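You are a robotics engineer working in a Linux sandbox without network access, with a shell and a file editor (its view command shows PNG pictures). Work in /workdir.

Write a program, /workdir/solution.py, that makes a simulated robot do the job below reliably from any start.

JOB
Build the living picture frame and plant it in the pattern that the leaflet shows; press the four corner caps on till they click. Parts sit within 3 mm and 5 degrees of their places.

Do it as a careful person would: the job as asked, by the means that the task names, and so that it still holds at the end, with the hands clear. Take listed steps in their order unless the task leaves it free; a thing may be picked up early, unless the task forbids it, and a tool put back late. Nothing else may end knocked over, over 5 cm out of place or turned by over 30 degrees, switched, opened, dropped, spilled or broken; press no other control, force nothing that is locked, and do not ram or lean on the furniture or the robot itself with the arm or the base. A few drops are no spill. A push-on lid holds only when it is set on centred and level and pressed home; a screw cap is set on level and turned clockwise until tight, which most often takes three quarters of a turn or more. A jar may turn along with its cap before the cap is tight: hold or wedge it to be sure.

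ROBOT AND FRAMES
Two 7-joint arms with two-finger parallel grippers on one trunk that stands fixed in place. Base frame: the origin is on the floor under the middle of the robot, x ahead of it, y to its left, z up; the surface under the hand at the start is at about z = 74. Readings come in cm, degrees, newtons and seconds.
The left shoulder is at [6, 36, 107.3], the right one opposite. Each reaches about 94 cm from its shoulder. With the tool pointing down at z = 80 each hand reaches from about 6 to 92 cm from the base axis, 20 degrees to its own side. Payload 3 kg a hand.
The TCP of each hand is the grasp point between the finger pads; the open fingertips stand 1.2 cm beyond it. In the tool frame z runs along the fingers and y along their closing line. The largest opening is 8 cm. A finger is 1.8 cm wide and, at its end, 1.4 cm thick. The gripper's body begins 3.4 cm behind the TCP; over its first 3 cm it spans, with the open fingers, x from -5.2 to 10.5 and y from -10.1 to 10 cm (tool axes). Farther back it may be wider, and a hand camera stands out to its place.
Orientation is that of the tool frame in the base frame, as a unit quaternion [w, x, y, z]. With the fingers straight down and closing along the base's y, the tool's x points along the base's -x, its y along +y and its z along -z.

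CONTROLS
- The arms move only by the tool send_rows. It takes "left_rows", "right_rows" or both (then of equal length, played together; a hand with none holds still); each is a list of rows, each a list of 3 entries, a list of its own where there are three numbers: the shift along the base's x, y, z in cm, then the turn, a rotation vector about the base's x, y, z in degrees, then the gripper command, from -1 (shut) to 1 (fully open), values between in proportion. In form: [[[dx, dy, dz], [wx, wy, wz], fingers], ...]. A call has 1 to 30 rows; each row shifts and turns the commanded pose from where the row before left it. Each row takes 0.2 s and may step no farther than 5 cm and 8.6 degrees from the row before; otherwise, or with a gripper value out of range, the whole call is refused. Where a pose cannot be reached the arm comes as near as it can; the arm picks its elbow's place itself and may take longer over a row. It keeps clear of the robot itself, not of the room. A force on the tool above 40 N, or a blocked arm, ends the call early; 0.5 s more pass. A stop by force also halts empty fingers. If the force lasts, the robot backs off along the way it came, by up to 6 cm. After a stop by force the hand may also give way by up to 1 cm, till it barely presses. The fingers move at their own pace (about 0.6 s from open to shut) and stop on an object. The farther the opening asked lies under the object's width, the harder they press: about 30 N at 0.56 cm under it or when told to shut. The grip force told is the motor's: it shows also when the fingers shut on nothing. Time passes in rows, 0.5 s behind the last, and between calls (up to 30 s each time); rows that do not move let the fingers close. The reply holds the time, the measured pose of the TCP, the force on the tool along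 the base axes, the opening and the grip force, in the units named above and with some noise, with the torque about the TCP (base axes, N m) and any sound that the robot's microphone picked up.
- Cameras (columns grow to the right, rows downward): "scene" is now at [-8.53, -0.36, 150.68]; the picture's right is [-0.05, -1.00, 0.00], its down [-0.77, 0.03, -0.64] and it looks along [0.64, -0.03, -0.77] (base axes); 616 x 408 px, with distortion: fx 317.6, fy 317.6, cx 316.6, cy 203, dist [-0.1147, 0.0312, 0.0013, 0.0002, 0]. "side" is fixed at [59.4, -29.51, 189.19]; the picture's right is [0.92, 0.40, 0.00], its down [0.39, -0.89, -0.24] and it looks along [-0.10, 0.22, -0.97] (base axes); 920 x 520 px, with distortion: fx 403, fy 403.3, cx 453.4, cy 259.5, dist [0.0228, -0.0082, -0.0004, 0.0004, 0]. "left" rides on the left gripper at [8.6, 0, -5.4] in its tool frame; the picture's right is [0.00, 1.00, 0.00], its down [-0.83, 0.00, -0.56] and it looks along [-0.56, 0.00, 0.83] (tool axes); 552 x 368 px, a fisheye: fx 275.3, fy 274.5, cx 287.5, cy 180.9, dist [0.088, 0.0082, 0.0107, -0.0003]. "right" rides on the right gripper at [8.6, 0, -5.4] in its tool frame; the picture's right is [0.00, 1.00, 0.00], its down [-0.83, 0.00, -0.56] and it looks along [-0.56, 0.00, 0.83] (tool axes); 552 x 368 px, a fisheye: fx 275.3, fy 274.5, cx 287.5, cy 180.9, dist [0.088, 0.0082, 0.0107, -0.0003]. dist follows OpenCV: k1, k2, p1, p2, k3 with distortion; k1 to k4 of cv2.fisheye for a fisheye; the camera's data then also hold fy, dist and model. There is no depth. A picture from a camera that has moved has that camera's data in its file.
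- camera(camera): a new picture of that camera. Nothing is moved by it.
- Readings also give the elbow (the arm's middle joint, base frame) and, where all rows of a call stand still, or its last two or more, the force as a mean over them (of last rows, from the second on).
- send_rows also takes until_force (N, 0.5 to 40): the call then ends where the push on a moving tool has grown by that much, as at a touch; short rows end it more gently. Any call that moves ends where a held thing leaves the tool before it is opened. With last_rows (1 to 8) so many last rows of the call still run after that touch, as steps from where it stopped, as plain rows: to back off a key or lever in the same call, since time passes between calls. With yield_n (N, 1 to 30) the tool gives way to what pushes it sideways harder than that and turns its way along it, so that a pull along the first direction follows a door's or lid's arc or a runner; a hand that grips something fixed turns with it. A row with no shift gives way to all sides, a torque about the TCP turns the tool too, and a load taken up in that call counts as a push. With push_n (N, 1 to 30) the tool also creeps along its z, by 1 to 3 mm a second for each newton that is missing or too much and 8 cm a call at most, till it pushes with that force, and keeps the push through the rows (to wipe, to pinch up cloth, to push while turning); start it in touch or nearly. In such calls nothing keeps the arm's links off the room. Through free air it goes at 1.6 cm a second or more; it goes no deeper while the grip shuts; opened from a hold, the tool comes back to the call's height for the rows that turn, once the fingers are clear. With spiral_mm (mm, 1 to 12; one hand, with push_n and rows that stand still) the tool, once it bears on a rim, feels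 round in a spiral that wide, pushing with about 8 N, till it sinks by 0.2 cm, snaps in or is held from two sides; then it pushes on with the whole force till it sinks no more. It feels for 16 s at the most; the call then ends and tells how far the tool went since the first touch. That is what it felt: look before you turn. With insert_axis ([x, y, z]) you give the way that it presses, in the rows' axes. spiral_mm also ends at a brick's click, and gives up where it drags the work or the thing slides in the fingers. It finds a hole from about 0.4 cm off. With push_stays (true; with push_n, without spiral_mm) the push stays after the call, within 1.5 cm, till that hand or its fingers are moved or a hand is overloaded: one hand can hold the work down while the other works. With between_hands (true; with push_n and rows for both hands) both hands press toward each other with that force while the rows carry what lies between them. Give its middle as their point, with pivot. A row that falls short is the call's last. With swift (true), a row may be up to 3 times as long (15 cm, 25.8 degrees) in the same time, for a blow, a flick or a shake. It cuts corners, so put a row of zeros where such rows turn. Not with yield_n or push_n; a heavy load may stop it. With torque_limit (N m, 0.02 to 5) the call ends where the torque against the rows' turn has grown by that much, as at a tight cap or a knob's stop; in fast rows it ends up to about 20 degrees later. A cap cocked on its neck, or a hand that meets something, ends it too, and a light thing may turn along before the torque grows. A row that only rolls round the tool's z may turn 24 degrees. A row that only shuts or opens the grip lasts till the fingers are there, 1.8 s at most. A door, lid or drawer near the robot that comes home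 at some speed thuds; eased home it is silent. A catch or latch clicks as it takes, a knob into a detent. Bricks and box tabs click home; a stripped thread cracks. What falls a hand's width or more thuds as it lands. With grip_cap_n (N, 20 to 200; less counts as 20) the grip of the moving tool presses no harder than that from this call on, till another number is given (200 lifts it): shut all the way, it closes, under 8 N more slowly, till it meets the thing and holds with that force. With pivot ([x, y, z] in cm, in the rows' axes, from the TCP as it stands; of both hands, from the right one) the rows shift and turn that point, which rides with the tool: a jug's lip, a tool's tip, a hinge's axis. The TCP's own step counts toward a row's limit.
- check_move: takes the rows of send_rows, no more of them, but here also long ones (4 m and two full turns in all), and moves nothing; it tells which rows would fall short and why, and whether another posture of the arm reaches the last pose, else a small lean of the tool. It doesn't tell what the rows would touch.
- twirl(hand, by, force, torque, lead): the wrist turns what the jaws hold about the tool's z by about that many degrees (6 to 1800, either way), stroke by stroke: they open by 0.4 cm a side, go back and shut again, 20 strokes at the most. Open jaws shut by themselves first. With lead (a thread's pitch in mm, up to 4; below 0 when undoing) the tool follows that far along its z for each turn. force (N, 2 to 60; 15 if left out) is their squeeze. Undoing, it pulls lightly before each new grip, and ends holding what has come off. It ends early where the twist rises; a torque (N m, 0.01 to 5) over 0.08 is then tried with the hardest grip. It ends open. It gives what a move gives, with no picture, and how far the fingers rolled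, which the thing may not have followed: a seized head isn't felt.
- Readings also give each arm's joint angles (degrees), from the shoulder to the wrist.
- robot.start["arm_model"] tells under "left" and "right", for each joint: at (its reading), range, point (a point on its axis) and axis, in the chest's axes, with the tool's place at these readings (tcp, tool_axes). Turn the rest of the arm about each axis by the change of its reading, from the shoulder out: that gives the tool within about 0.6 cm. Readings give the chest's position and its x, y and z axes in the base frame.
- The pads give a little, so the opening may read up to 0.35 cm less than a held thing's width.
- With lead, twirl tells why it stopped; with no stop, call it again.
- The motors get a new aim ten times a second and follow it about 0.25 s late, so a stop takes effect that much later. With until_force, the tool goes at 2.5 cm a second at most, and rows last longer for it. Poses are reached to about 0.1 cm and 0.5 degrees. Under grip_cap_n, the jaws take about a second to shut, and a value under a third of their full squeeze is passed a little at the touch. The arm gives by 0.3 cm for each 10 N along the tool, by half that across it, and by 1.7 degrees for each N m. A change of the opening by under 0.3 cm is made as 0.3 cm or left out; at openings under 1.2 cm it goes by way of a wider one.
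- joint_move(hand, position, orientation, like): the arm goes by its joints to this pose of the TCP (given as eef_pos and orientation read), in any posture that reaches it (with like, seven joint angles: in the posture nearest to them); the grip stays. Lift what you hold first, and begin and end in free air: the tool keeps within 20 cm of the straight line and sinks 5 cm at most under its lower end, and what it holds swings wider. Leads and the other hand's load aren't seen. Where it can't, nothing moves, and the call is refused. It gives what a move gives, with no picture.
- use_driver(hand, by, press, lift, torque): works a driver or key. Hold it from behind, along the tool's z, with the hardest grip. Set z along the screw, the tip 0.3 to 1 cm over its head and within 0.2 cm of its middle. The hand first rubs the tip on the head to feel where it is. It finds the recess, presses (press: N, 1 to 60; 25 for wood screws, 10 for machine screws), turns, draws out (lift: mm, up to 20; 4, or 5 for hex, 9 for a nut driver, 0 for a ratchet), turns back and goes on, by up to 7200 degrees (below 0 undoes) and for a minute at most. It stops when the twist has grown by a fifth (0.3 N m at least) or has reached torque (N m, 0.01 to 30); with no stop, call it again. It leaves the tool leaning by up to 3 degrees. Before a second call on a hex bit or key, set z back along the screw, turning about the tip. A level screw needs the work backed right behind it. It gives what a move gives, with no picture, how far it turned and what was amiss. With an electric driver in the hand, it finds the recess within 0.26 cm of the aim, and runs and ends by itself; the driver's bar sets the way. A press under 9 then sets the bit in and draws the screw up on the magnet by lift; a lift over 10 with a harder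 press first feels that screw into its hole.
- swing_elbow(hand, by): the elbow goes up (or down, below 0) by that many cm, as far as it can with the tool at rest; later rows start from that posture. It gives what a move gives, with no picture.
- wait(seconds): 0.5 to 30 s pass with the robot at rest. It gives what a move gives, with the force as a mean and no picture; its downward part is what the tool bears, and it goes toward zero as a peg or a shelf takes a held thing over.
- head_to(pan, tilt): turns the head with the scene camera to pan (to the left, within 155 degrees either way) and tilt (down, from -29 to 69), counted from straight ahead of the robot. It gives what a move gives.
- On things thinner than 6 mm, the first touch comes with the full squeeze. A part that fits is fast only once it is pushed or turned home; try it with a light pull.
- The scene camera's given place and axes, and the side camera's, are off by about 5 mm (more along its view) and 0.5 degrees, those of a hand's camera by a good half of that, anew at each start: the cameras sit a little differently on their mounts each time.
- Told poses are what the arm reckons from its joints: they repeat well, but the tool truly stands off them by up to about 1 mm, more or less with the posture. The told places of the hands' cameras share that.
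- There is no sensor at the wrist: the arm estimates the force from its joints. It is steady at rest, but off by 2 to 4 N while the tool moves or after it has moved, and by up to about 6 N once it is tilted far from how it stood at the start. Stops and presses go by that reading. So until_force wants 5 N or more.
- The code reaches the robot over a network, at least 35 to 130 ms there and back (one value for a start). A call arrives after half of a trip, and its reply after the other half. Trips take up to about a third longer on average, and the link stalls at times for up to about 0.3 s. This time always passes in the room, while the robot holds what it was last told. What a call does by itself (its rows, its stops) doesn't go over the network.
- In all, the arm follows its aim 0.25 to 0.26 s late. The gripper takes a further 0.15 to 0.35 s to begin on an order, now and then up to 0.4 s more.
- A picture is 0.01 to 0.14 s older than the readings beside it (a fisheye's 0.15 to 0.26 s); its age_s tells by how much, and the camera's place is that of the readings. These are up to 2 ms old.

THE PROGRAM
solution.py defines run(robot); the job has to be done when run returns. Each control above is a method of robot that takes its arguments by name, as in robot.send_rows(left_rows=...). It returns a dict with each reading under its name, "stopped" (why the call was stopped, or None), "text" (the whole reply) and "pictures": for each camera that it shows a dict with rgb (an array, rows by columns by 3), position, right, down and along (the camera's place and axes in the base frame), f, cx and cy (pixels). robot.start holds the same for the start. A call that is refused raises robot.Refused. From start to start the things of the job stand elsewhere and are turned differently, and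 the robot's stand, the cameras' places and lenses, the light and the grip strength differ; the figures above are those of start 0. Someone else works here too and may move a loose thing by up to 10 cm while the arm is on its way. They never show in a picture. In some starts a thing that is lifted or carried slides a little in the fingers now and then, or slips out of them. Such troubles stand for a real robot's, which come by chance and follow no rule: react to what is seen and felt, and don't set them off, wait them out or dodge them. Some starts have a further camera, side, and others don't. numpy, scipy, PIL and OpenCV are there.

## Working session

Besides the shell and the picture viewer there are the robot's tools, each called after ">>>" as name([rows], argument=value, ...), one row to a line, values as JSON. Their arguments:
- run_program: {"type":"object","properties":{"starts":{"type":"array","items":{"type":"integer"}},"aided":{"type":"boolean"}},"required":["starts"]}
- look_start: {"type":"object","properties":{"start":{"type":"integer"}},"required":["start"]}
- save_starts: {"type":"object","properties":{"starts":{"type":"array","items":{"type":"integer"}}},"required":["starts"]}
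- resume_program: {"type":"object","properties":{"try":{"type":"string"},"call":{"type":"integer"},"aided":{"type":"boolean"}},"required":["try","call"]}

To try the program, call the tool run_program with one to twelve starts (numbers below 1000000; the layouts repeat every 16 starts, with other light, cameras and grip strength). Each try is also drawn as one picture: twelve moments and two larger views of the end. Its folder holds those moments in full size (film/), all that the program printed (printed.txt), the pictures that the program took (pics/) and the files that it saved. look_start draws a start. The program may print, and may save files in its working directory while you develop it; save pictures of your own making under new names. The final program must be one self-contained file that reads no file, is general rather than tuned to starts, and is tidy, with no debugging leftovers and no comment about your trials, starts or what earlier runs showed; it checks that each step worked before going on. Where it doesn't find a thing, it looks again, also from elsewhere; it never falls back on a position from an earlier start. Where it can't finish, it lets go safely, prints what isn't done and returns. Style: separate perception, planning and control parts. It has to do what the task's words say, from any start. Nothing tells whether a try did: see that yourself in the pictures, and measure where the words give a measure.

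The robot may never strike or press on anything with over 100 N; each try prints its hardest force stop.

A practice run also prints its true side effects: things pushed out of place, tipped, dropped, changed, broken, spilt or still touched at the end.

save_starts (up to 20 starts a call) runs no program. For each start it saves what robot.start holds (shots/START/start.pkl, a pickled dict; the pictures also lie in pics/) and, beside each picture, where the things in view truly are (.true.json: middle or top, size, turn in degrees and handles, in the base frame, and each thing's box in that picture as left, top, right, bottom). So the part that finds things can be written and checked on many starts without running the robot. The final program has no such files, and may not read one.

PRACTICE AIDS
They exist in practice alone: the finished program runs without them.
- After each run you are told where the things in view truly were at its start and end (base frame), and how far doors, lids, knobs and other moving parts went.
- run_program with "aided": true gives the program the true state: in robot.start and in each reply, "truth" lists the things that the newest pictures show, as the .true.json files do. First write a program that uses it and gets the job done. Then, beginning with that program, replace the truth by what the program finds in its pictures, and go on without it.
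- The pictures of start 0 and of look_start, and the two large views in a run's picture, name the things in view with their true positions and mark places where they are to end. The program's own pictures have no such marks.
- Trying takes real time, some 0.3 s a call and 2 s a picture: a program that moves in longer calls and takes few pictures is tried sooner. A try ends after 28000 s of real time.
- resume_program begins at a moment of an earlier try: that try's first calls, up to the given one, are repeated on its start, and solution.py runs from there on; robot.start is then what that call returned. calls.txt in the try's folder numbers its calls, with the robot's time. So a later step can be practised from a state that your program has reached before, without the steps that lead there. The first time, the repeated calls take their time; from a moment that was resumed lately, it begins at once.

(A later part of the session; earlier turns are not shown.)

```bash
cd /workdir; cat src/60_plan.py
```

```text
# ======================================================================
# Planning
# ======================================================================

HOVER = 6.5             # how far the open hand stays back from a part for the last look
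CARRY_LEVEL = 6.8       # of a carried part's lowest point, over the board
PLUG_DROPS = (2.5, 2.9, 3.3)  # the fingers fit neither into a cell nor between plants: a plug is let go from here
LEAST_GAP = 0.1
HANDS_APART = 1.0
PRESSES_PER_SLOT = 3


def tool_attitude(yaw, pitch=0.0):
    return turn(Z, yaw) @ turn(Y, pitch) @ POINTING_DOWN


def drawn_back(poses, length=HOVER):
    return poses @ shift(0, 0, -length)


class Reach:
    """What one arm can do, by a simple model in which its elbow stands over the line from shoulder to wrist."""
    UPPER_ARM, FOREARM, WRIST_OFFSET, HAND = 32.7, 39.3, 8.8, 20.7

    def __init__(self, shoulder):
        self.shoulder, self.side = np.asarray(shoulder, float), np.sign(shoulder[1])
        self.setbacks = []      # tool poses that did not work out

    def yaw_and_roll(self, poses):
        """The tool's yaw, counted so that the arm can follow it, and the roll that it asks of the wrist."""
        out = drawn_back(poses, self.HAND)[..., :3, 3] - self.shoulder
        bearing = np.degrees(np.arctan2(out[..., 1], out[..., 0]))
        axes = poses @ POINTING_DOWN.T
        yaw = np.degrees(np.arctan2(axes[..., 1, 0] - axes[..., 0, 1], axes[..., 0, 0] + axes[..., 1, 1]))
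        roll = (yaw - bearing + 45 * self.side + 180) % 360 - 180 - 45 * self.side
        return bearing + roll, roll

    def posture(self, poses):
        """How far the wrist is from the shoulder, how steeply the upper arm rises, and how far the wrist bends down."""
        out, axis = drawn_back(poses, self.HAND)[..., :3, 3] - self.shoulder, poses[..., :3, 2]
        wrist = out - self.WRIST_OFFSET * unit(out - axis * (out * axis).sum(-1, keepdims=True))
        stretch, slope = np.linalg.norm(wrist, axis=-1), 90 - angle_between(wrist, Z)
        at_shoulder, at_wrist = (np.degrees(np.arccos(np.clip((a * a + stretch ** 2 - b * b) / (2 * a * stretch), -1, 1)))
                                 for a, b in itertools.permutations((self.UPPER_ARM, self.FOREARM)))
        dip = np.degrees(np.arctan2(-axis[..., 2], (axis * unit(wrist * (1, 1, 0))).sum(-1)))
        return stretch, slope + at_shoulder, dip + slope - at_wrist - 12

    def strain(self, poses):
        """A cost for each tool pose, endless where the arm cannot take it or its elbow would swing out behind."""
        stretch, rise, bend = self.posture(poses)
        roll, tilt = self.yaw_and_roll(poses)[1], angle_between(poses[..., :3, 2], -Z)
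        twist = np.abs(roll + 45 * self.side)
        excesses = ((stretch - np.clip(stretch, 28, 65)) / 3.5, roll / 140, tilt / 25, np.maximum(twist - 120, 0) / 20,
                    np.maximum(rise - 88, 0) / 6, np.minimum(bend - 8, 0) / 12)
        cost = np.square(excesses).sum(0)
        for setback in self.setbacks:
            cost += 2 * np.exp(-np.square((poses - setback)[..., :3, :] / (0.4, 0.4, 0.4, 2.0)).sum((-2, -1)))
        possible = (stretch > 23.5) & (stretch < 70.8) & (twist < 152) & (tilt < 56) & (rise < 104) & (bend > -25)
        return np.where(possible, cost, np.inf)

    def sweep(self, waypoints):
        """Closely spaced poses along straight lines through the waypoints."""
        yaws = self.yaw_and_roll(np.array(waypoints))[0]
        states = np.array([np.r_[pose[:3, 3], rotation_vector(pose @ inverse(tool_attitude(yaw))), yaw]
                           for pose, yaw in zip(waypoints, yaws)])
        dense = [states[:1]]
        for start, end in zip(states, states[1:]):
            count = int(max(np.linalg.norm((end - start)[:3]), np.linalg.norm((end - start)[3:]) / 3)) + 1
            dense.append(np.linspace(start, end, count + 1)[1:])
        dense = np.concatenate(dense)
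        return small_motion(dense[:, :6]) @ tool_attitude(dense[:, 6])


def find_route(reach, start, goal, body, obstacles, inner_x):
    """A free path for the hand and its load: straight, over the top, or round by the robot's side."""
    top = max(start[2, 3], goal[2, 3])
    for rise, inward in [(None, False), *itertools.product((0, 3, 7), (False, True)), (14, True), (22, False)]:
        via = [] if rise is None else [raised(pose, top + rise - pose[2, 3]) for pose in (start, goal)]
        if inward:
            via[1:1] = [shift(min(inner_x - pose[0, 3], 0), 0, 0) @ pose for pose in via]
        path = reach.sweep([start, *via, goal])
        gaps = body.clearance(obstacles, path, 2.5)
        wanted = np.ones(len(path))     # the gap, which may be less near either end and straight over it
        for end in (0, -1):
            away = path[:, :3, 3] - path[end, :3, 3]
            wanted = np.min([wanted, gaps[end] - 0.15 + np.linalg.norm(away, axis=1) / 4,
                             LEAST_GAP + np.linalg.norm(away[:, :2], axis=1) / 4], axis=0)
        strain = reach.strain(path)
        if (gaps >= wanted).all() and (np.isfinite(strain).all() or not np.isfinite(strain[0])):
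            return path
    return None


def carrying_pose(arm, tool, level):
    """The pose over this one at which the load clears everything, even if it should slide and tip in the fingers."""
    corners = arm.load.kind.solid.corners().reshape(-1, 3)
    held = carry(inverse(arm.grasp), corners)
    sag = min(0.7 + 0.4 * np.abs(held[:, 0]).max(), 6.0)
    poses = [raised(tool, level + CARRY_LEVEL + room - carry(tool, held)[:, 2].min()) for room in (sag, sag / 2, 0)]
    return min(poses, key=lambda pose: max(arm.reach.strain(pose), 6))


def showing_pose(arm, tool, things):
    """A pose near this one at which the hand's camera has the bare mat behind the near end of a held slat."""
    held = carry(inverse(arm.grasp), arm.load.kind.edges[:, 0])
    end = held[held[:, 0] > held[:, 0].max() - 2.2]
    marks = np.concatenate([end + X * slide for slide in (-1, 1)])
    eye, options = CAMERA_MOUNT[:3, 3], []
    for ahead, aside in itertools.product(range(0, 13, 2), (0, -3, 3)):
        pose = shift((ahead * tool[:3, 0] + aside * tool[:3, 1]) * (1, 1, 0)) @ tool
        busy = things.hide(carry(pose, eye), carry(pose, eye + 40 * unit(marks - eye))).mean()
        options.append((6 * busy + 0.05 * (ahead + abs(aside)) + 0.5 * max(arm.reach.strain(pose), 4), pose))
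    return min(options, key=lambda option: option[0])[1]


def vantage(reach, target, span, yaw, pitch, obstacles):
    """A tool pose whose camera looks at the target from about this direction and distance, or None."""
    for extra, turned, lowered in sorted(itertools.product((0, 4, 9), (1, 0.6, 0.2), (0, 10, 20, 30, 40)),
                                         key=lambda change: 2 * change[0] + 50 * (1 - change[1]) + change[2]):
        camera = make_pose((tool_attitude(yaw * turned, pitch - lowered) @ CAMERA_MOUNT)[:3, :3], target)
        pose = drawn_back(camera, span + extra) @ inverse(CAMERA_MOUNT)
        if reach.strain(pose) < 7 and hand_boxes(8.0).clearance(obstacles, pose[None])[0] > 1.5:
            return pose
    return None


@dataclass(eq=False)
class Grips:
    """The ways to hold a part across one of its widths: tool poses in its frame, and what speaks against each."""
    width: float
    tools: np.ndarray
    costs: np.ndarray


@cache
def grips_of(kind):
    closings = [[Y]] if kind is PLUG else [[Y], [Z, -Z]]
    return [grips_across(kind, axes) for axes in closings]


def grips_across(kind, closings):
    width = 2 * kind.half @ np.abs(closings[0])
    count = int((kind.half[0] - 0.9) / 0.7)
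    offsets = 0.7 * np.arange(-count, count + 1) if kind.is_slat else np.arange(-2, 3) * 0.3 * kind.half[0] ** 0.5
    tools, costs = [], []
    for closing, lean, (rank, bite) in itertools.product(closings, range(0, 360, 10), enumerate(kind.bites)):
        approach = carry(turn(closing, lean), X)
        if abs(approach[0]) > (0.7 if kind.is_slat else 0.0 if closing[2] else 1.0) + 1e-6:
            continue
        surface = np.min(kind.half / np.maximum(np.abs(approach), 1e-6))
        axes = np.array([np.cross(closing, approach), closing, approach]).T
        sideways, reluctance = (X, 0.2) if kind.is_slat else (axes[:, 0], 4.0)
        for offset in offsets:
            tools.append(make_pose(axes, offset * sideways + approach * (bite - FINGERTIP - surface)))
            costs.append(0.5 * rank + reluctance * offset ** 2 / kind.half[0])
    tools, costs = np.array(tools), np.array(costs)
    pads = [plane_grid(shift(0, side * (width / 2 - 0.3), 0.3) @ turn(X, 90), 0.8, 0.8, 0.2).reshape(-1, 3)
            for side in (-1, 1)]
    contact = np.min([(kind.bearing or kind.body).contain(carry(tools, pad).reshape(-1, 3)).reshape(len(tools), -1).mean(1)
                      for pad in pads], axis=0)
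    near_end = carry(inverse(tools), kind.body.corners().reshape(-1, 3))[..., 0].max(1)
    costs += 1.0 - contact / contact.max() + 4.0 * (near_end > 8.35) + 0.4 * (kind.is_slat & (near_end < 5))
    keep = (contact > 0.3 * contact.max()) & ((PALM + CAMERA_BODY).clearance(kind.solid, tools) > 0.15)
    return Grips(width, tools[keep], costs[keep])


def seating_grips(kind):
    """The grips for putting a part into its slot. A plug is dropped in, so the hand must not lean much over it."""
    if kind is not PLUG:
        return grips_of(kind)
    (grips,) = grips_of(kind)
    steep = angle_between(grips.tools[:, :3, 2], -Z) < 25
    return [Grips(grips.width, grips.tools[steep], grips.costs[steep])]


def shoulder_grips():
    """Ways to lift a cap that barely shows over the mat's edge, with the lowest corner of the pads."""
    leans = np.arange(-40, 41, 5)
    heights = MAT_THICKNESS + LEAST_GAP + 0.04 + 0.15 * np.abs(np.sin(np.radians(leans))) - CAP.half[2]
    tools = [shift(0, 0, height) @ tool_attitude(0, lean) @ shift(0.75 * np.sign(lean), 0, -FINGERTIP)
             for lean, height in zip(leans, heights)]
    return Grips(2 * CAP.half[1], np.array(tools), np.full(len(tools), 5.0))


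@dataclass(eq=False)
class Leg:
    """One hand's share in moving a part: how it holds the part, and where it takes it."""
    arm: "Arm"
    grasp: np.ndarray
    width: float
    opening: float
    goal: np.ndarray
    cost: float
    skew: float = 0.0

    def tool_at(self, part):
        return part.pose @ turn(X, self.skew) @ self.grasp


def release_opening(kind, width):
    return width + (0.3 if kind is PLUG else 0.9)


def rate_grips(reach, grips, poses, opening, obstacles):
    """For each pose of a part and each grip, what it costs to have the hand there and to come and go."""
    tools = poses[:, None] @ grips.tools
    stages = (tools, drawn_back(tools), raised(tools, HOVER))
    costs, downward = np.full(tools.shape[:2], np.inf), tools[..., 2, 2] < -0.5
    costs[downward] = np.max([reach.strain(stage[downward]) for stage in stages], axis=0)
    near, hand = obstacles.near(poses[:, :3, 3].mean(0), 45), hand_boxes(opening)
    for stage in stages:
        fit = np.isfinite(costs)
        gaps = hand.clearance(near, stage[fit], 1.0)
        costs[fit] += np.where(gaps > LEAST_GAP, 0.25 / (np.abs(gaps) + 0.15) - 0.25 / 1.15, np.inf)
    return costs


def pick_options(arm, part, grips, obstacles):
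    """For each grip: the cost of taking the part so, the twin of its pose that is meant, and the opening.

    A slat at the end of the arm's reach is taken askew; the closing fingers then tip it a little.
    """
    kind = part.kind
    ways = [(0, 2.2, 0.0), (0, 1.3, 0.4), (0, 0.7, 1.2)]
    if kind.is_slat and np.linalg.norm((part.place - arm.reach.shoulder)[:2]) > 76:
        ways += [(skew, 3.0, abs(skew) / 6) for skew in (-20, -14, -8, 8, 14, 20)]
    skews, margins, _ = np.array(ways).T
    eyes = (drawn_back((part.pose @ kind.twins)[:, None] @ grips.tools) @ CAMERA_MOUNT)[..., :3, 3]
    near, marks = obstacles.near(part.place, 20), carry(part.pose, rectangle(*0.7 * kind.half[:2], 0))
    unseen = sum(near.hide(mark, eyes.reshape(-1, 3)) for mark in marks).reshape(eyes.shape[:2])
    costs = np.concatenate([rate_grips(arm.reach, grips, part.pose @ turn(X, skew) @ kind.twins,
                                       grips.width + margin, obstacles) + extra + unseen for skew, margin, extra in ways])
    way, twin = np.divmod(costs.argmin(0), kind.symmetry)
    return costs.min(0) + grips.costs, kind.twins[twin], grips.width + margins[way], skews[way]


def place_options(arm, kind, grips, goals, obstacles):
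    """For each grip: the cost of setting the part down so, and the goal that suits it."""
    poses, extras = map(np.array, zip(*goals))
    costs = rate_grips(arm.reach, grips, poses, release_opening(kind, grips.width), obstacles) + extras[:, None]
    return costs.min(0), poses[costs.argmin(0)]


def plan_direct(arms, part, goals, obstacles, all_grips):
    """The best single leg that takes a part to one of the goals, each a pose with a cost; or None."""
    legs = []
    for arm, grips in itertools.product(arms, all_grips):
        taking, twins, openings, skews = pick_options(arm, part, grips, obstacles)
        if np.isfinite(taking).any():
            placing, poses = place_options(arm, part.kind, grips, goals, obstacles)
            best = (taking + placing).argmin()
            crossing = np.maximum(-arm.reach.side * part.place[1], 0) / 6
            legs.append(Leg(arm, twins[best] @ grips.tools[best], grips.width, openings[best],
                            poses[best] @ inverse(twins[best]), (taking + placing)[best] + crossing, skews[best]))
    return min((leg for leg in legs if np.isfinite(leg.cost)), key=lambda leg: leg.cost, default=None)


def plan_handover(arms, part, goals, obstacles, meeting):
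    """Two legs that roll a slat over by passing it from hand to hand at the meeting point; or None."""
    kind, plans = part.kind, []
    for (giver, taker), (given, taken) in itertools.product((arms, arms[::-1]), itertools.permutations(grips_of(kind))):
        taking, twins, openings, skews = pick_options(giver, part, given, obstacles)
        placing, poses = place_options(taker, kind, taken, goals, obstacles)
        if not (np.isfinite(taking).any() and np.isfinite(placing).any()):
            continue
        opening = taken.width + 2.2
        for yaw, roll in itertools.product(range(0, 360, 45), (45, 135, 225, 315)):
            middle = shift(meeting) @ turn(Z, yaw) @ turn(X, roll)
            costs = []
            for arm, grips, cost in ((giver, given, taking), (taker, taken, placing + taken.costs)):
                tools = middle @ grips.tools
                own_side = drawn_back(tools, Reach.HAND)[:, 1, 3] * arm.reach.side > 4
                costs.append(cost + np.where(own_side, arm.reach.strain(tools), np.inf))
            seconds = np.flatnonzero(np.isfinite(costs[1]))
            for first in np.argsort(costs[0])[:min(25, np.isfinite(costs[0]).sum()) * bool(len(seconds))]:
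                other = hand_boxes(given.width + 2.2).moved(given.tools[first])
                gaps = hand_boxes(opening).clearance(other, taken.tools[seconds], 3.0)
                totals = costs[0][first] + costs[1][seconds] + np.where(gaps > HANDS_APART, 3.0 - gaps, np.inf)
                second, twin = seconds[totals.argmin()], twins[first]
                plans.append([Leg(giver, twin @ given.tools[first], given.width, openings[first],
                                  middle @ inverse(twin), totals.min(), skews[first]),
                              Leg(taker, twin @ taken.tools[second], taken.width, opening,
                                  poses[second] @ inverse(twin), 0.0)])
    return min((legs for legs in plans if np.isfinite(legs[0].cost)), key=lambda legs: legs[0].cost, default=None)


def slot_goals(slot, board):
    drops = PLUG_DROPS if slot.kind is PLUG else (0.0,)
    return [(raised(board @ slot.pose @ twin, drop), 0.6 * rank)
            for rank, drop in enumerate(drops) for twin in slot.kind.twins]


def free_spots(scene, part):
    """Poses of the part upright on free places of the mat, roomy ones near the board and the robot first."""
    bench, kind, obstacles = scene.bench, part.kind, scene.obstacles(part)
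    x0, x1, y0, y1 = np.add(bench.mat, (5, -5, 6, -6))
    spots = np.array([bench.site @ shift(x, y, kind.half[2] - BOARD_THICKNESS) @ turn(Z, yaw)
                      for x in np.arange(x0, x1, 2.0) for y in np.arange(y0, y1, 2.0)
                      for yaw in ((0, 90) if kind.is_slat else (0,))])
    x, y = (kind.half[0] + 1.5, 4.2) if kind.is_slat else (kind.half[0] + 2.5, kind.half[0] + 2.5)
    room = Boxes([shift(0, 0, 2.5)], [(x, y, 2.2 + kind.half[2])])
    ends = carry(inverse(bench.site) @ spots, np.array([X, -X]) * kind.half[0])[..., 0]
    spots = spots[(room.clearance(obstacles, spots, 0.5) > 0) & (ends.min(1) > bench.mat[0] + 1)]
    cramped = sum(room.grown((margin, margin, 0)).clearance(obstacles, spots, 0.5) < 0 for margin in (2, 4, 6, 8))
    local = carry(inverse(bench.site), spots[:, :3, 3])
    costs = np.hypot(local[:, 0] + 8, 0.5 * local[:, 1]) + 0.2 * np.abs(spots[:, 1, 3] - part.place[1])
    costs += cramped * (5.0 if kind is CAP else 1.0)
    chosen = []
    for spot in spots[np.argsort(costs)]:
        if len(chosen) < 8 and all(distance(spot, other) > 6 for other in chosen):
            chosen.append(spot)
    return chosen


def resting_goals(bench, part, spot):
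    """Ways to leave a part on a spot so that it ends upright, or at least nearer to that."""
    kind = part.kind
    if kind.is_slat:
        rolls = (90, -90) if part.tilt > 135 else (0,)
        attitudes = [(twin @ turn(X, roll), 0.0) for twin in kind.twins for roll in rolls]
    else:
        tilts = (90, 100, 110, 120) if part.tilt > 135 else (0, 10, 20, 30) if part.tilt > 30 else (0,)
        attitudes = [(turn(Z, yaw) @ turn(Y, side * tilt), 0.8 * rank)
                     for yaw in range(0, 360, 45) for rank, tilt in enumerate(tilts) for side in (-1, 1)]
    return [(grounded(bench, kind, spot @ attitude), cost) for attitude, cost in attitudes]


def shifting_goals(bench, part, spot):
    """Ways to leave a part on a spot with the same side up; flat if the hand can manage that."""
    goals = []
    for pose, cost in ((laid_flat(bench, part.kind, part.pose), 0.0), (part.pose, 3.0)):
        turned = turned_in_place(make_pose(pose[:3, :3], spot[:3, 3]), turn(Z, np.arange(0, 360, 15)))
        goals += [(goal, cost) for goal in grounded(bench, part.kind, turned)
                  if not part.kind.is_slat or abs(unit(goal[:2, 0]) @ spot[:2, 0]) > 0.99]
    return goals


def with_twins(kind, goals):
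    """The goals, each in the two of its like attitudes in which the fingers close most nearly level."""
    return [(twin, cost) for goal, cost in goals for twin in sorted(goal @ kind.twins, key=lambda pose: abs(pose[2, 1]))[:2]]


@dataclass(eq=False)
class Transfer:
    """How a part is to be moved: into a slot, or without one to a better place or attitude."""
    part: Part
    legs: list
    slot: Slot = None


@dataclass(eq=False)
class Press:
    """How a part that stands in the mouth of its slot is to be pushed home with the shut fingertips."""
    part: Part
    arm: "Arm"
    tool: np.ndarray
    depth: float
    slot: Slot


def plan_straight_in(scene, arms, pairs):
    for slot in dict.fromkeys(slot for slot, _ in pairs):
        goals, grips = slot_goals(slot, scene.bench.board), seating_grips(slot.kind)
        plans = [Transfer(part, [leg], slot) for own, part in pairs if own is slot and part.tilt < 45
                 and (leg := plan_direct(arms, part, goals, scene.obstacles(part), grips))]
        if plans:
            return min(plans, key=lambda plan: plan.legs[0].cost)
    return None


def plan_by_stages(scene, arms, slot, part):
    """The first move for a part that one hand cannot take into its slot in one go; or None."""
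    bench = scene.bench
    meeting = (np.clip(bench.board[0, 3] - 8, 50, 57), 0.0, bench.level + 20)
    goals, obstacles = slot_goals(slot, bench.board), scene.obstacles(part)
    rolled = part.kind.is_slat and part.tilt > 45
    if rolled and (legs := plan_handover(arms, part, goals, obstacles, meeting)):
        return Transfer(part, legs, slot)
    spots = (spot for spot in free_spots(scene, part)
             if plan_direct(arms, Part(part.kind, spot), goals, obstacles, seating_grips(part.kind)))
    for spot in itertools.islice(spots, 3):
        resting = resting_goals(bench, part, spot)
        if rolled and (legs := plan_handover(arms, part, resting, obstacles, meeting)):
            return Transfer(part, legs)
        if not rolled and (leg := plan_direct(arms, part, resting, obstacles, grips_of(part.kind))):
            return Transfer(part, [leg])
    return None


def plan_shift(scene, arms, part):
    """A move that takes a part, as it lies, to a free spot; or None."""
    grips = grips_of(part.kind) + ([shoulder_grips()] if part.kind is CAP else [])
    for spot in [spot for spot in free_spots(scene, part) if distance(spot, part.pose) > 3][:4]:
        goals = with_twins(part.kind, shifting_goals(scene.bench, part, spot))
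        if leg := plan_direct(arms, part, goals, scene.obstacles(part), grips):
            return Transfer(part, [leg])
    return None


def plan_press(scene, arms, slot, part):
    """A push on the highest place of a part's top, if the part stands in the mouth of this slot; or None."""
    seat = scene.bench.board @ slot.pose
    offset, turned = (part.pose - seat)[:3, 3], slot.misfit(scene.bench.board, part.pose)[1]
    if np.linalg.norm(offset[:2]) > (1.2 if part.kind is PLUG else 0.5) or offset[2] > part.kind.entry - 0.5 \
            or turned > (15 if part.kind.is_slat else 30) or slot.presses >= PRESSES_PER_SLOT:
        return None
    x, y, z = part.kind.half
    spots = rectangle(x - 0.4, y - 0.4, z) if part.kind is PLUG else rectangle(max(x - 2.5, 0), 0, z)
    point = max(carry(part.pose, spots), key=lambda spot: spot[2])
    poses = np.array([drawn_back(shift(point) @ tool_attitude(yaw, pitch), FINGERTIP + 0.016 * abs(pitch))
                      for yaw in range(-90, 91, 15) for pitch in (0, -10, -20, -30)])
    gaps = hand_boxes(0.0).clearance(scene.obstacles(part), raised(poses, 0.4), 1.0)
    costs = np.array([arm.reach.strain(raised(poses, 4)) + arm.reach.strain(poses) for arm in arms])
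    costs += np.where(gaps > LEAST_GAP, 1.0 - gaps, np.inf)
    arm, pose = np.unravel_index(costs.argmin(), costs.shape)
    return Press(part, arms[arm], poses[pose], point[2] - seat[2, 3] - z, slot) if np.isfinite(costs.min()) else None


def lies_in_the_way(scene, part):
    """Whether a loose part rests on the board, on the frame or on a part that is wanted now."""
    loose = scene.loose
    beneath = boxes_of(other for other in scene.parts if other is not part
                       and (other not in loose or any(slot.takes(other) for slot in scene.open_slots)))
    beneath += BOARD.solid.moved(scene.bench.board)
    return part.kind.body.clearance(beneath, raised(part.pose, -0.8)[None])[0] < -0.4


def candidate_plans(scene, arms):
    """What could be done next, the most pressing first; None stands for what cannot be done."""
    for slot in scene.open_slots:
        parts = [slot.part] if slot.part else filter(slot.takes, scene.loose)
        yield from (plan_press(scene, arms, slot, part) for part in parts)
    in_the_way = sorted((part for part in scene.loose if lies_in_the_way(scene, part)), key=lambda part: -part.place[2])
    for parts in [[part] for part in in_the_way] + [scene.loose]:
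        pairs = [(slot, part) for slot in scene.open_slots for part in parts if not slot.part and slot.takes(part)]
        yield plan_straight_in(scene, arms, pairs)
        first_slots = {part: slot for slot, part in reversed(pairs)}
        yield from (plan_by_stages(scene, arms, slot, part) for part, slot in first_slots.items())
        yield from (plan_shift(scene, arms, part) for part in (parts if len(parts) == 1 else first_slots))


def plan_next(scene, arms):
    return next(filter(None, candidate_plans(scene, arms)), None)


def lay_down_goals(scene, arm):
    """Where the hand could leave the part that it holds, the best first: on free spots, or else right under it."""
    part, hand = arm.load, hand_boxes(arm.width + 0.9)
    options = [goal for spot in free_spots(scene, part) for goal in shifting_goals(scene.bench, part, spot)]
    goals, costs = map(np.array, zip(*options, (grounded(scene.bench, part.kind, part.pose), 20.0)))
    gaps = hand.clearance(scene.obstacles(part), goals @ arm.grasp, 0.5)
    return goals[np.argsort(costs + arm.reach.strain(goals @ arm.grasp) - 20 * gaps)[:12]]
```

```bash
cd /workdir; cat src/70_control.py src/75_skills.py
```

```text
# ======================================================================
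# Control: one arm
# ======================================================================

STRIDE, SWIVEL = 3.2, 7.5   # the longest shift and turn of a row in free air
TOUCH, FIRM = 8.0, 25.0     # newtons
PRESS_STEP = 0.22
GENTLE_GRIP, FULL_GRIP = 20, 200
USUAL_POSTURE = [10, -5, 0, 135, 0, 55, 10]


class Mishap(Exception):
    """A step did not go as planned. It names the place that is worth a new look, and a part that got lost."""

    def __init__(self, message, place=None, lost=None):
        super().__init__(message)
        self.place, self.lost = place, lost


class Stranger(Mishap):
    """Something that is not on the list of parts lies where the hand is to go."""


def steps_between(poses):
    return np.c_[np.diff(poses[:, :3, 3], axis=0), rotation_vector(poses[1:] @ inverse(poses[:-1]))]


def pace_out(path, stride):
    """The shifts and turns of rows that follow the path, with a soft start and a soft end."""
    steps = steps_between(path)
    effort = np.maximum(np.linalg.norm(steps[:, :3], axis=1) / stride, np.linalg.norm(steps[:, 3:], axis=1) / SWIVEL)
    spent = np.r_[0, np.cumsum(effort + 1e-9)]
    for count in itertools.count(1):
        speeds = np.minimum(0.4 * np.minimum(np.arange(count) + 1, np.arange(count, 0, -1)), 1)
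        if speeds.sum() >= spent[-1]:
            break
    marks = np.interp(np.r_[0, np.cumsum(speeds)] * spent[-1] / speeds.sum(), spent, np.arange(len(path)))
    index = np.minimum(marks.astype(int), len(steps) - 1)
    rest = small_motion(steps[index] * (marks - index)[:, None])
    return steps_between(make_pose(rest[:, :3, :3] @ path[index, :3, :3], path[index, :3, 3] + rest[:, :3, 3]))


def part_way(start, end, share):
    step = inverse(start) @ end
    return start @ small_motion(share * np.r_[step[:3, 3], rotation_vector(step)])


def between_pads(kind, pose):
    """Where closing fingers leave a part that had this pose in the tool's frame: centred and square to them."""
    poses = pose @ kind.twins
    axes = np.concatenate([poses[:, :3, :3], -poses[:, :3, :3]]).transpose(0, 2, 1).reshape(-1, 3)
    pose = turned_in_place(pose, swing(axes[axes[:, 1].argmax()], Y))
    return shift(0, -pose[1, 3], 0) @ pose


class Arm:
    """An arm with its gripper and its camera, and the part that it holds."""

    def __init__(self, robot, name):
        self.robot, self.name = robot, name
        self.reach = Reach(np.add(robot.start["arm_model"][name]["point"][1], robot.start["chest position"]))
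        self.eye = Eye()
        self.bias = np.zeros(3)          # where this arm reckons the board to be, less where the scene has it
        self.load, self.grasp, self.held_width = None, np.eye(4), 0.0
        self.heard = ""
        self.read(robot.start)
        self.opening = self.width

    @property
    def body(self):
        """The hand and its load, in the tool's frame."""
        load = self.load.kind.solid.moved(inverse(self.grasp)) if self.load else Boxes()
        return hand_boxes(max(self.width, self.opening)) + load

    def rise_over(self, goal):
        """How far the held part stands over this pose."""
        return (self.load.pose - goal)[2, 3]

    def read(self, reply):
        attitude = Rotation.from_quat(np.roll(reply[f"{self.name}_orientation"], -1)).as_matrix()
        self.pose = make_pose(attitude, reply[f"{self.name}_eef_pos"])
        self.width, self.force = reply[f"{self.name}_grip_width"], np.array(reply[f"{self.name}_ft_force"])
        self.winding = abs(reply[f"{self.name}_joint angles"][2])
        self.stopped = reply.get("stopped") or ""
        self.heard += " ".join(line for line in reply.get("text", "").splitlines() if "heard" in line)
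        if part := self.load:
            part.pose = self.pose @ inverse(self.grasp)
            if self.width < self.held_width - 0.5 or "left the tool" in self.stopped:
                self.load = None
                raise Mishap(f"the {part.kind.name} slipped out of the fingers", part.place, part)

    def send(self, steps, **options):
        grip = float(np.clip(self.opening / 4 - 1, -1, 1))
        rows = [[step[:3], step[3:], grip] for step in np.asarray(steps, float).tolist()]
        for first in range(0, len(rows), 30):
            self.read(self.robot.send_rows(**{f"{self.name}_rows": rows[first:first + 30]}, **options))
            if self.stopped:
                break

    def follow(self, path, stride=STRIDE):
        self.send(pace_out(path, stride))
        if not self.stopped and distance(self.pose, path[-1]) > 0.4:
            self.send(pace_out(np.array([self.pose, path[-1]]), stride))
        if self.stopped or distance(self.pose, path[-1]) > 1.0:
            self.reach.setbacks.append(path[-1])
            raise Mishap(f"the {self.name} arm did not get through: {self.stopped or 'it fell short'}")

    def go(self, goal, stride=STRIDE):
        self.follow(np.array([self.pose, goal]), stride)

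    def raise_elbow(self):
        with suppress(self.robot.Refused):
            self.read(self.robot.swing_elbow(hand=self.name, by=20))

    def unwind(self, goal):
        """Goes to the goal by the joints, into the arm's usual posture."""
        orientation = np.roll(Rotation.from_matrix(goal[:3, :3]).as_quat(), 1).tolist()
        with suppress(self.robot.Refused):
            self.read(self.robot.joint_move(hand=self.name, position=goal[:3, 3].tolist(), orientation=orientation,
                                            like=USUAL_POSTURE))

    def feel(self, goal, force=TOUCH, stride=0.3):
        """Moves towards the goal until something pushes back this hard; tells whether something did."""
        self.send(pace_out(np.array([self.pose, goal]), stride), until_force=force)
        return bool(self.stopped)

    def feel_for_way(self):
        """Bears down lightly and feels round in a small spiral until what the hand holds sinks in."""
        self.send(np.zeros((4, 6)), push_n=10, spiral_mm=2.5, insert_axis=[0, 0, -1])

    def bear_down(self, force):
        """Presses down until something snaps home or this force is reached, and eases off again."""
        steps, self.stopped = 0, ""
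        while "snap" not in self.heard and not self.stopped and steps < 12 and self.force[2] < force:
            self.send([(0, 0, -PRESS_STEP, 0, 0, 0)])
            steps += 1
        if steps > 1 and not self.stopped:
            self.send([(0, 0, (steps - 1) * PRESS_STEP, 0, 0, 0)])

    def settle(self):
        for _ in range(4):
            before = self.pose
            self.read(self.robot.wait(seconds=0.6))
            if distance(before, self.pose) < 0.05:
                break

    def look(self):
        self.settle()
        picture = self.robot.camera(camera=self.name)["pictures"][self.name]
        return View(picture, self.eye, self.pose[:3, 3], self.width)

    def set_opening(self, opening, **options):
        self.opening = opening
        self.send(np.zeros((1, 6)), **options)

    def take_hold(self, part, width):
        """Shuts the fingers on a part and checks its width."""
        self.set_opening(0.0, grip_cap_n=GENTLE_GRIP if part.kind is PLUG else FULL_GRIP)
        self.settle()
        if not -0.4 < self.width - width < 0.3:
            raise Mishap(f"the fingers did not close on the {part.kind.name}", part.place, part)
        self.load, self.held_width = part, self.width
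        self.grasp = inverse(between_pads(part.kind, inverse(self.pose) @ part.pose))

    def let_go(self, opening):
        self.load = None
        self.set_opening(opening)
# ======================================================================
# Control: what the two hands can do
# ======================================================================

NUDGES = np.array([(0, 0, 0), (0, 0, 0), (0.07, 0.07, 0), (-0.07, -0.07, 0)])   # the aims tried for a tight fit
# The last steps down to a slot: their heights, and the share of the arm's error that each takes out.
APPROACH = ((1.5, 1), (1.1, 1), (0.7, 1 / 2), (0.35, 1 / 3))


class Hands:
    """Moves both arms about the scene: to look, to pick parts up and to put them in."""

    def __init__(self, arms, scene):
        self.arms, self.scene, self.bench = arms, scene, scene.bench

    def other(self, arm):
        return self.arms[arm is self.arms[0]]

    def nearest(self, point):
        return min(self.arms, key=lambda arm: np.linalg.norm(arm.reach.shoulder - point))

    def board_for(self, arm):
        return shift(arm.bias) @ self.bench.board

    def follow_board(self, arm, view, unsure):
        """Corrects the board's pose from a close picture; tells whether the board is still about there."""
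        board = self.scene.board_in([view], self.board_for(arm), unsure.grown(0.6))
        if board is not None:
            self.scene.move_board(shift(-arm.bias) @ board)
        return board is not None

    def surroundings(self, arm):
        other = self.other(arm)
        return self.scene.obstacles(arm.load) + self.bench.clutter + other.body.moved(other.pose)

    def route(self, arm, goal):
        return find_route(arm.reach, arm.pose, goal, arm.body, self.surroundings(arm), self.bench.site[0, 3] - 10)

    def travel(self, arm, goal, opening=None):
        if opening is not None:
            arm.opening = opening
        if (path := self.route(arm, goal)) is None:
            raise Mishap(f"there is no free way for the {arm.name} hand")
        if arm.winding > 22:
            arm.raise_elbow()
        arm.follow(path)

    def unwind(self, arm):
        """If an empty arm has wound its shoulder round, takes its hand into free air and straightens the arm there."""
        if arm.winding > 22:
            arm.raise_elbow()
        if arm.winding > 45 and not arm.load:
            free = shift(52, self.bench.site[1, 3] + 24 * arm.reach.side, self.bench.level + 25) @ POINTING_DOWN
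            with suppress(Mishap):
                self.travel(arm, free)
            if arm.winding > 45 and arm.pose[2, 3] > self.bench.level + 17:
                arm.unwind(free)

    def park(self, arm):
        home = shift(50, self.bench.site[1, 3] + 42 * arm.reach.side, self.bench.level + 22) @ POINTING_DOWN
        if distance(arm.pose, home) > 2:
            self.unwind(arm)
            self.travel(arm, home)

    def make_ready(self, arm):
        self.park(self.other(arm))
        self.unwind(arm)

    def look_at(self, arm, target, span, yaw, pitch):
        """A picture of the target from about this distance and direction, as a list that is empty without one."""
        self.make_ready(arm)
        arm.opening = 8.0
        pose = vantage(arm.reach, target, span, yaw, pitch, self.surroundings(arm))
        if pose is None or (path := self.route(arm, pose)) is None:
            return []
        arm.follow(path)
        return [arm.look()]

    def look_around(self, arm, target, span, start=0):
        """Pictures of the target from four sides."""
        side = arm.reach.side
        directions = ((0, 25), (side * 75, 5), (0, -15), (side * -70, 5))
        return [view for yaw, pitch in directions for view in self.look_at(arm, target, span, yaw + start, pitch)]

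    def touch_board(self, arm, board):
        """The height of the board's top, felt with the shut fingers."""
        contact = raised(board @ shift(-3.5, 0, 0) @ POINTING_DOWN, FINGERTIP)
        self.travel(arm, raised(contact, 8), 0.0)
        arm.go(raised(contact, 1.5))
        touched = arm.feel(raised(contact, -1.2), stride=0.2)
        level = arm.pose[2, 3] - FINGERTIP
        arm.go(raised(contact, 8))
        return level if touched and abs(level - board[2, 3]) < 1.0 else None

    def back_off(self, arm, height=HOVER):
        """Takes the hand up, or back along its fingers if they are open and lean far."""
        tilted = not arm.load and angle_between(arm.pose[:3, 2], -Z) > 35
        arm.go(drawn_back(arm.pose, height) if tilted else raised(arm.pose, height), 1.6)

    # ---------------------------------------------------------------- taking a part

    def pick(self, leg, part, wary=True):
        arm, scene = leg.arm, self.scene
        self.travel(arm, drawn_back(leg.tool_at(part)), leg.opening)
        view, expected = arm.look(), part.pose
        if not scene.track(part, view):
            raise Mishap(f"the {part.kind.name} is no longer where it was", part.place, part)
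        if wary and scene.stranger_near(part.place, view):
            raise Stranger(f"something new lies by the {part.kind.name}", part.place)
        tool = leg.tool_at(part)
        free = hand_boxes(leg.opening).clearance(scene.obstacles(part), tool[None])[0] > 0
        if not free or distance(expected, part.pose) > 0.5 or part.lean_to(expected) > 12:
            raise Mishap(f"the {part.kind.name} lies otherwise than planned for")
        self.grasp(leg, part)
        self.lift_out(arm)
        self.lift_clear(arm)

    def grasp(self, leg, part):
        arm, tool = leg.arm, leg.tool_at(part)
        arm.go(drawn_back(tool, HOVER - 0.8))
        if arm.feel(drawn_back(tool, 0.6), stride=0.5) or arm.feel(tool) and distance(arm.pose, tool) > 0.25:
            raise Mishap(f"the fingers met something on their way to the {part.kind.name}", part.place)
        arm.take_hold(part, leg.width)

    def lift_out(self, arm):
        """Lifts the held part a little. If it is stuck in the frame and takes that along, it is put back and let go."""
        part, start = arm.load, arm.pose
        arm.go(raised(start, 1.8), 0.6)
        in_frame = part.kind.is_slat and self.bench.ground(part.place) == self.bench.level
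        if in_frame and not self.follow_board(arm, arm.look(), part.boxes):
            arm.feel(start)
            arm.let_go(release_opening(part.kind, arm.width))
            raise Mishap(f"the {part.kind.name} is stuck in the frame", part.place, part)

    def lift_clear(self, arm):
        high = carrying_pose(arm, arm.pose, self.bench.level)
        if (high - arm.pose)[2, 3] > 0.5:
            arm.go(high, 2.0)

    def check_load(self, arm):
        """Takes a picture and reads from it how the part sits in the fingers."""
        view = arm.look()
        self.scene.track_held(arm.load, view, self.scene.blockers(arm.load))
        arm.grasp = inverse(arm.load.pose) @ view.tool
        return view

    def hand_over(self, first, second, part):
        giver, taker = first.arm, second.arm
        self.travel(giver, first.goal @ giver.grasp)
        self.check_load(giver)
        self.travel(taker, drawn_back(second.tool_at(part)), second.opening)
        if not self.scene.track(part, taker.look(), hand_boxes(giver.width).moved(giver.pose)):
            raise Mishap(f"the {taker.name} hand cannot see the {part.kind.name} that it is to take")
        self.grasp(second, part)
        giver.let_go(first.opening)
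        giver.go(drawn_back(giver.pose), 1.6)
        self.park(giver)

    # ---------------------------------------------------------------- putting a part down

    def hover_over(self, arm, goal):
        """Brings the load over its goal, and sees on the way how it sits in the fingers; gives the last picture."""
        high = carrying_pose(arm, goal @ arm.grasp, self.bench.level)
        if arm.load.kind.is_slat:
            showing = showing_pose(arm, high, self.scene.things(arm.load))
            self.travel(arm, high if self.route(arm, showing) is None else showing)
            self.check_load(arm)
            lowest = arm.load.kind.solid.moved(goal).corners()[..., 2].min()
            high = raised(goal @ arm.grasp, self.bench.level + CARRY_LEVEL - lowest)
        self.travel(arm, high)
        return self.check_load(arm)

    def set_down(self, arm, goal):
        self.hover_over(arm, goal)
        arm.go(raised(goal @ arm.grasp, 2.5), 2.0)
        self.leave(arm, raised(goal @ arm.grasp, -0.4))

    def leave(self, arm, tool):
        """Lowers the load towards this pose of the tool until it rests on something, and lets go of it."""
        if arm.feel(tool):
            arm.go(raised(arm.pose, 0.3))
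        arm.let_go(release_opening(arm.load.kind, arm.width))
        self.back_off(arm)

    def lay_down(self, arm):
        """Leaves the load on a free spot that the hand can get to, or else where it is."""
        self.park(self.other(arm))
        for goal in lay_down_goals(self.scene, arm):
            if self.route(arm, carrying_pose(arm, goal @ arm.grasp, self.bench.level)) is not None:
                return self.set_down(arm, goal)
        self.leave(arm, raised(grounded(self.bench, arm.load.kind, arm.load.pose) @ arm.grasp, -0.4))

    def line_up(self, arm, slot, goal):
        """Brings the held part just over its way into the slot; turns its goal from the board's frame into the arm's."""
        if not self.follow_board(arm, self.hover_over(arm, self.board_for(arm) @ goal), arm.load.boxes):
            raise Mishap("the board is not where it was", self.bench.board[:3, 3])
        entry = slot.kind.entry + (slot.pose - goal)[2, 3]
        goal = self.board_for(arm) @ goal
        for height, gain in APPROACH:
            aim = raised(goal @ arm.grasp, entry + height)
            if arm.feel(part_way(raised(arm.pose, (aim - arm.pose)[2, 3]), aim, gain), stride=0.5):
                raise Mishap(f"something is in the way of the {slot}", goal[:3, 3])
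        return goal

    def put_in(self, arm, slot, goal):
        part, width, slot.tried = arm.load, arm.held_width, True
        seat_it = {LONG_SIDE: self.seat_side, SHORT_SIDE: self.seat_side, CAP: self.seat_cap, PLUG: self.lower_plug,
                   LONG_DIVIDER: self.seat_divider, SHORT_DIVIDER: self.seat_divider}[slot.kind]
        for nudge in NUDGES:
            aim = self.line_up(arm, slot, shift(nudge - PLAY * slot.outwards) @ goal)
            arm.heard = ""
            if seat_it(arm, slot, aim):
                break
            self.lift_out(arm)
            arm.go(raised(arm.pose, max(slot.kind.entry + 1 - arm.rise_over(aim), 0.3)), 0.6)
            self.lift_clear(arm)
        else:
            raise Mishap(f"the {slot} does not go in", aim[:3, 3])
        if slot.kind is CAP and "snap" in arm.heard:
            self.scene.seat(slot, part)
            slot.clicked = True
        arm.let_go(release_opening(slot.kind, width + 0.05))
        arm.settle()
        self.back_off(arm)
        if not slot.done:
            self.check_seat(arm, slot, part)

    def hangs_level(self, arm):
        """Whether a picture shows the held slat level; one that is caught by one end tips in the fingers."""
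        seen = Part(arm.load.kind, arm.load.pose)
        self.scene.track_held(seen, arm.look(), self.scene.blockers(arm.load))
        return abs(seen.pose[2, 0]) * 2 * seen.kind.half[0] < 0.6

    def lower_into(self, arm, goal, height=-0.5, drift=np.zeros(3)):
        """Lowers the held part to this height over its goal; tells whether it came to bear on a rim before."""
        caught = arm.feel(shift(drift + Z * (height - arm.rise_over(goal))) @ arm.pose)
        return caught and 0.3 < arm.rise_over(goal) < arm.load.kind.entry + 0.3 and "snap" not in arm.heard

    def seat_side(self, arm, slot, goal):
        """Threads a side on its pins and slides it down them. Once it is on, it is not pulled back: it might jam."""
        kind, outwards = slot.kind, self.bench.board[:3, :3] @ slot.outwards
        if self.lower_into(arm, goal, kind.entry - 0.3 - 0.04 * kind.half[0]) and self.hangs_level(arm):
            arm.feel_for_way()
        depth = kind.entry - arm.rise_over(goal)
        if depth < 0.25 or depth < 1.2 and not self.hangs_level(arm):
            return False
        arm.send([(*(PLAY + 0.06) * outwards, 0, 0, 0)])
        if self.lower_into(arm, goal, drift=0.08 * outwards) and self.hangs_level(arm):
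            arm.feel_for_way()
        arm.go(raised(arm.pose, 0.15))
        return True

    def seat_divider(self, arm, slot, goal):
        """Lowers a divider between the sides, and lets it feel its way into the groove or the notch down there."""
        if self.lower_into(arm, goal) and arm.rise_over(goal) < (0.7 if slot.kind is LONG_DIVIDER else 1.9):
            arm.feel_for_way()
        seated = arm.rise_over(goal) < 0.25
        if seated:
            arm.go(raised(arm.pose, 0.15))
        return seated

    def seat_cap(self, arm, slot, goal):
        if self.lower_into(arm, goal):
            arm.feel_for_way()
        on_pin = arm.rise_over(goal) < 0.45 or "snap" in arm.heard
        if on_pin:
            arm.bear_down(FIRM)
        return on_pin

    def lower_plug(self, arm, slot, goal):
        if arm.feel(raised(arm.pose, -arm.rise_over(goal))):
            arm.go(raised(arm.pose, 0.3))
        return arm.rise_over(goal) < 0.7

    def check_seat(self, arm, slot, part):
        """Looks whether a part sits in its slot, from other sides too if one picture leaves doubt."""
        views = [arm.look()]
        self.follow_board(arm, views[0], slot.kind.solid.moved(self.bench.board @ slot.pose))
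        board = self.board_for(arm)
        for turned in (None, 60, -60):
            if turned:
                views += self.look_at(arm, raised(board @ slot.pose, 2)[:3, 3], 19, turned, 15)
            if self.scene.examine(slot, part, views, board):
                return self.scene.seat(slot, part)
        raise Mishap(f"the {slot} does not sit in its place", part.place, part)

    def press(self, plan):
        """Sets the shut fingertips on a part and presses it down; tells whether they met it."""
        arm, tool, kind = plan.arm, plan.tool, plan.part.kind
        self.make_ready(arm)
        self.travel(arm, raised(tool, 4), 0.0)
        arm.heard = ""
        touched = arm.feel(raised(tool, -plan.depth - 0.8))
        if touched and kind.is_slat and (arm.pose - tool)[2, 3] + plan.depth > 0.3:
            arm.feel_for_way()
        if touched and kind is CAP:
            arm.bear_down(FIRM)
        arm.go(raised(tool, HOVER), 1.6)
        return touched
```

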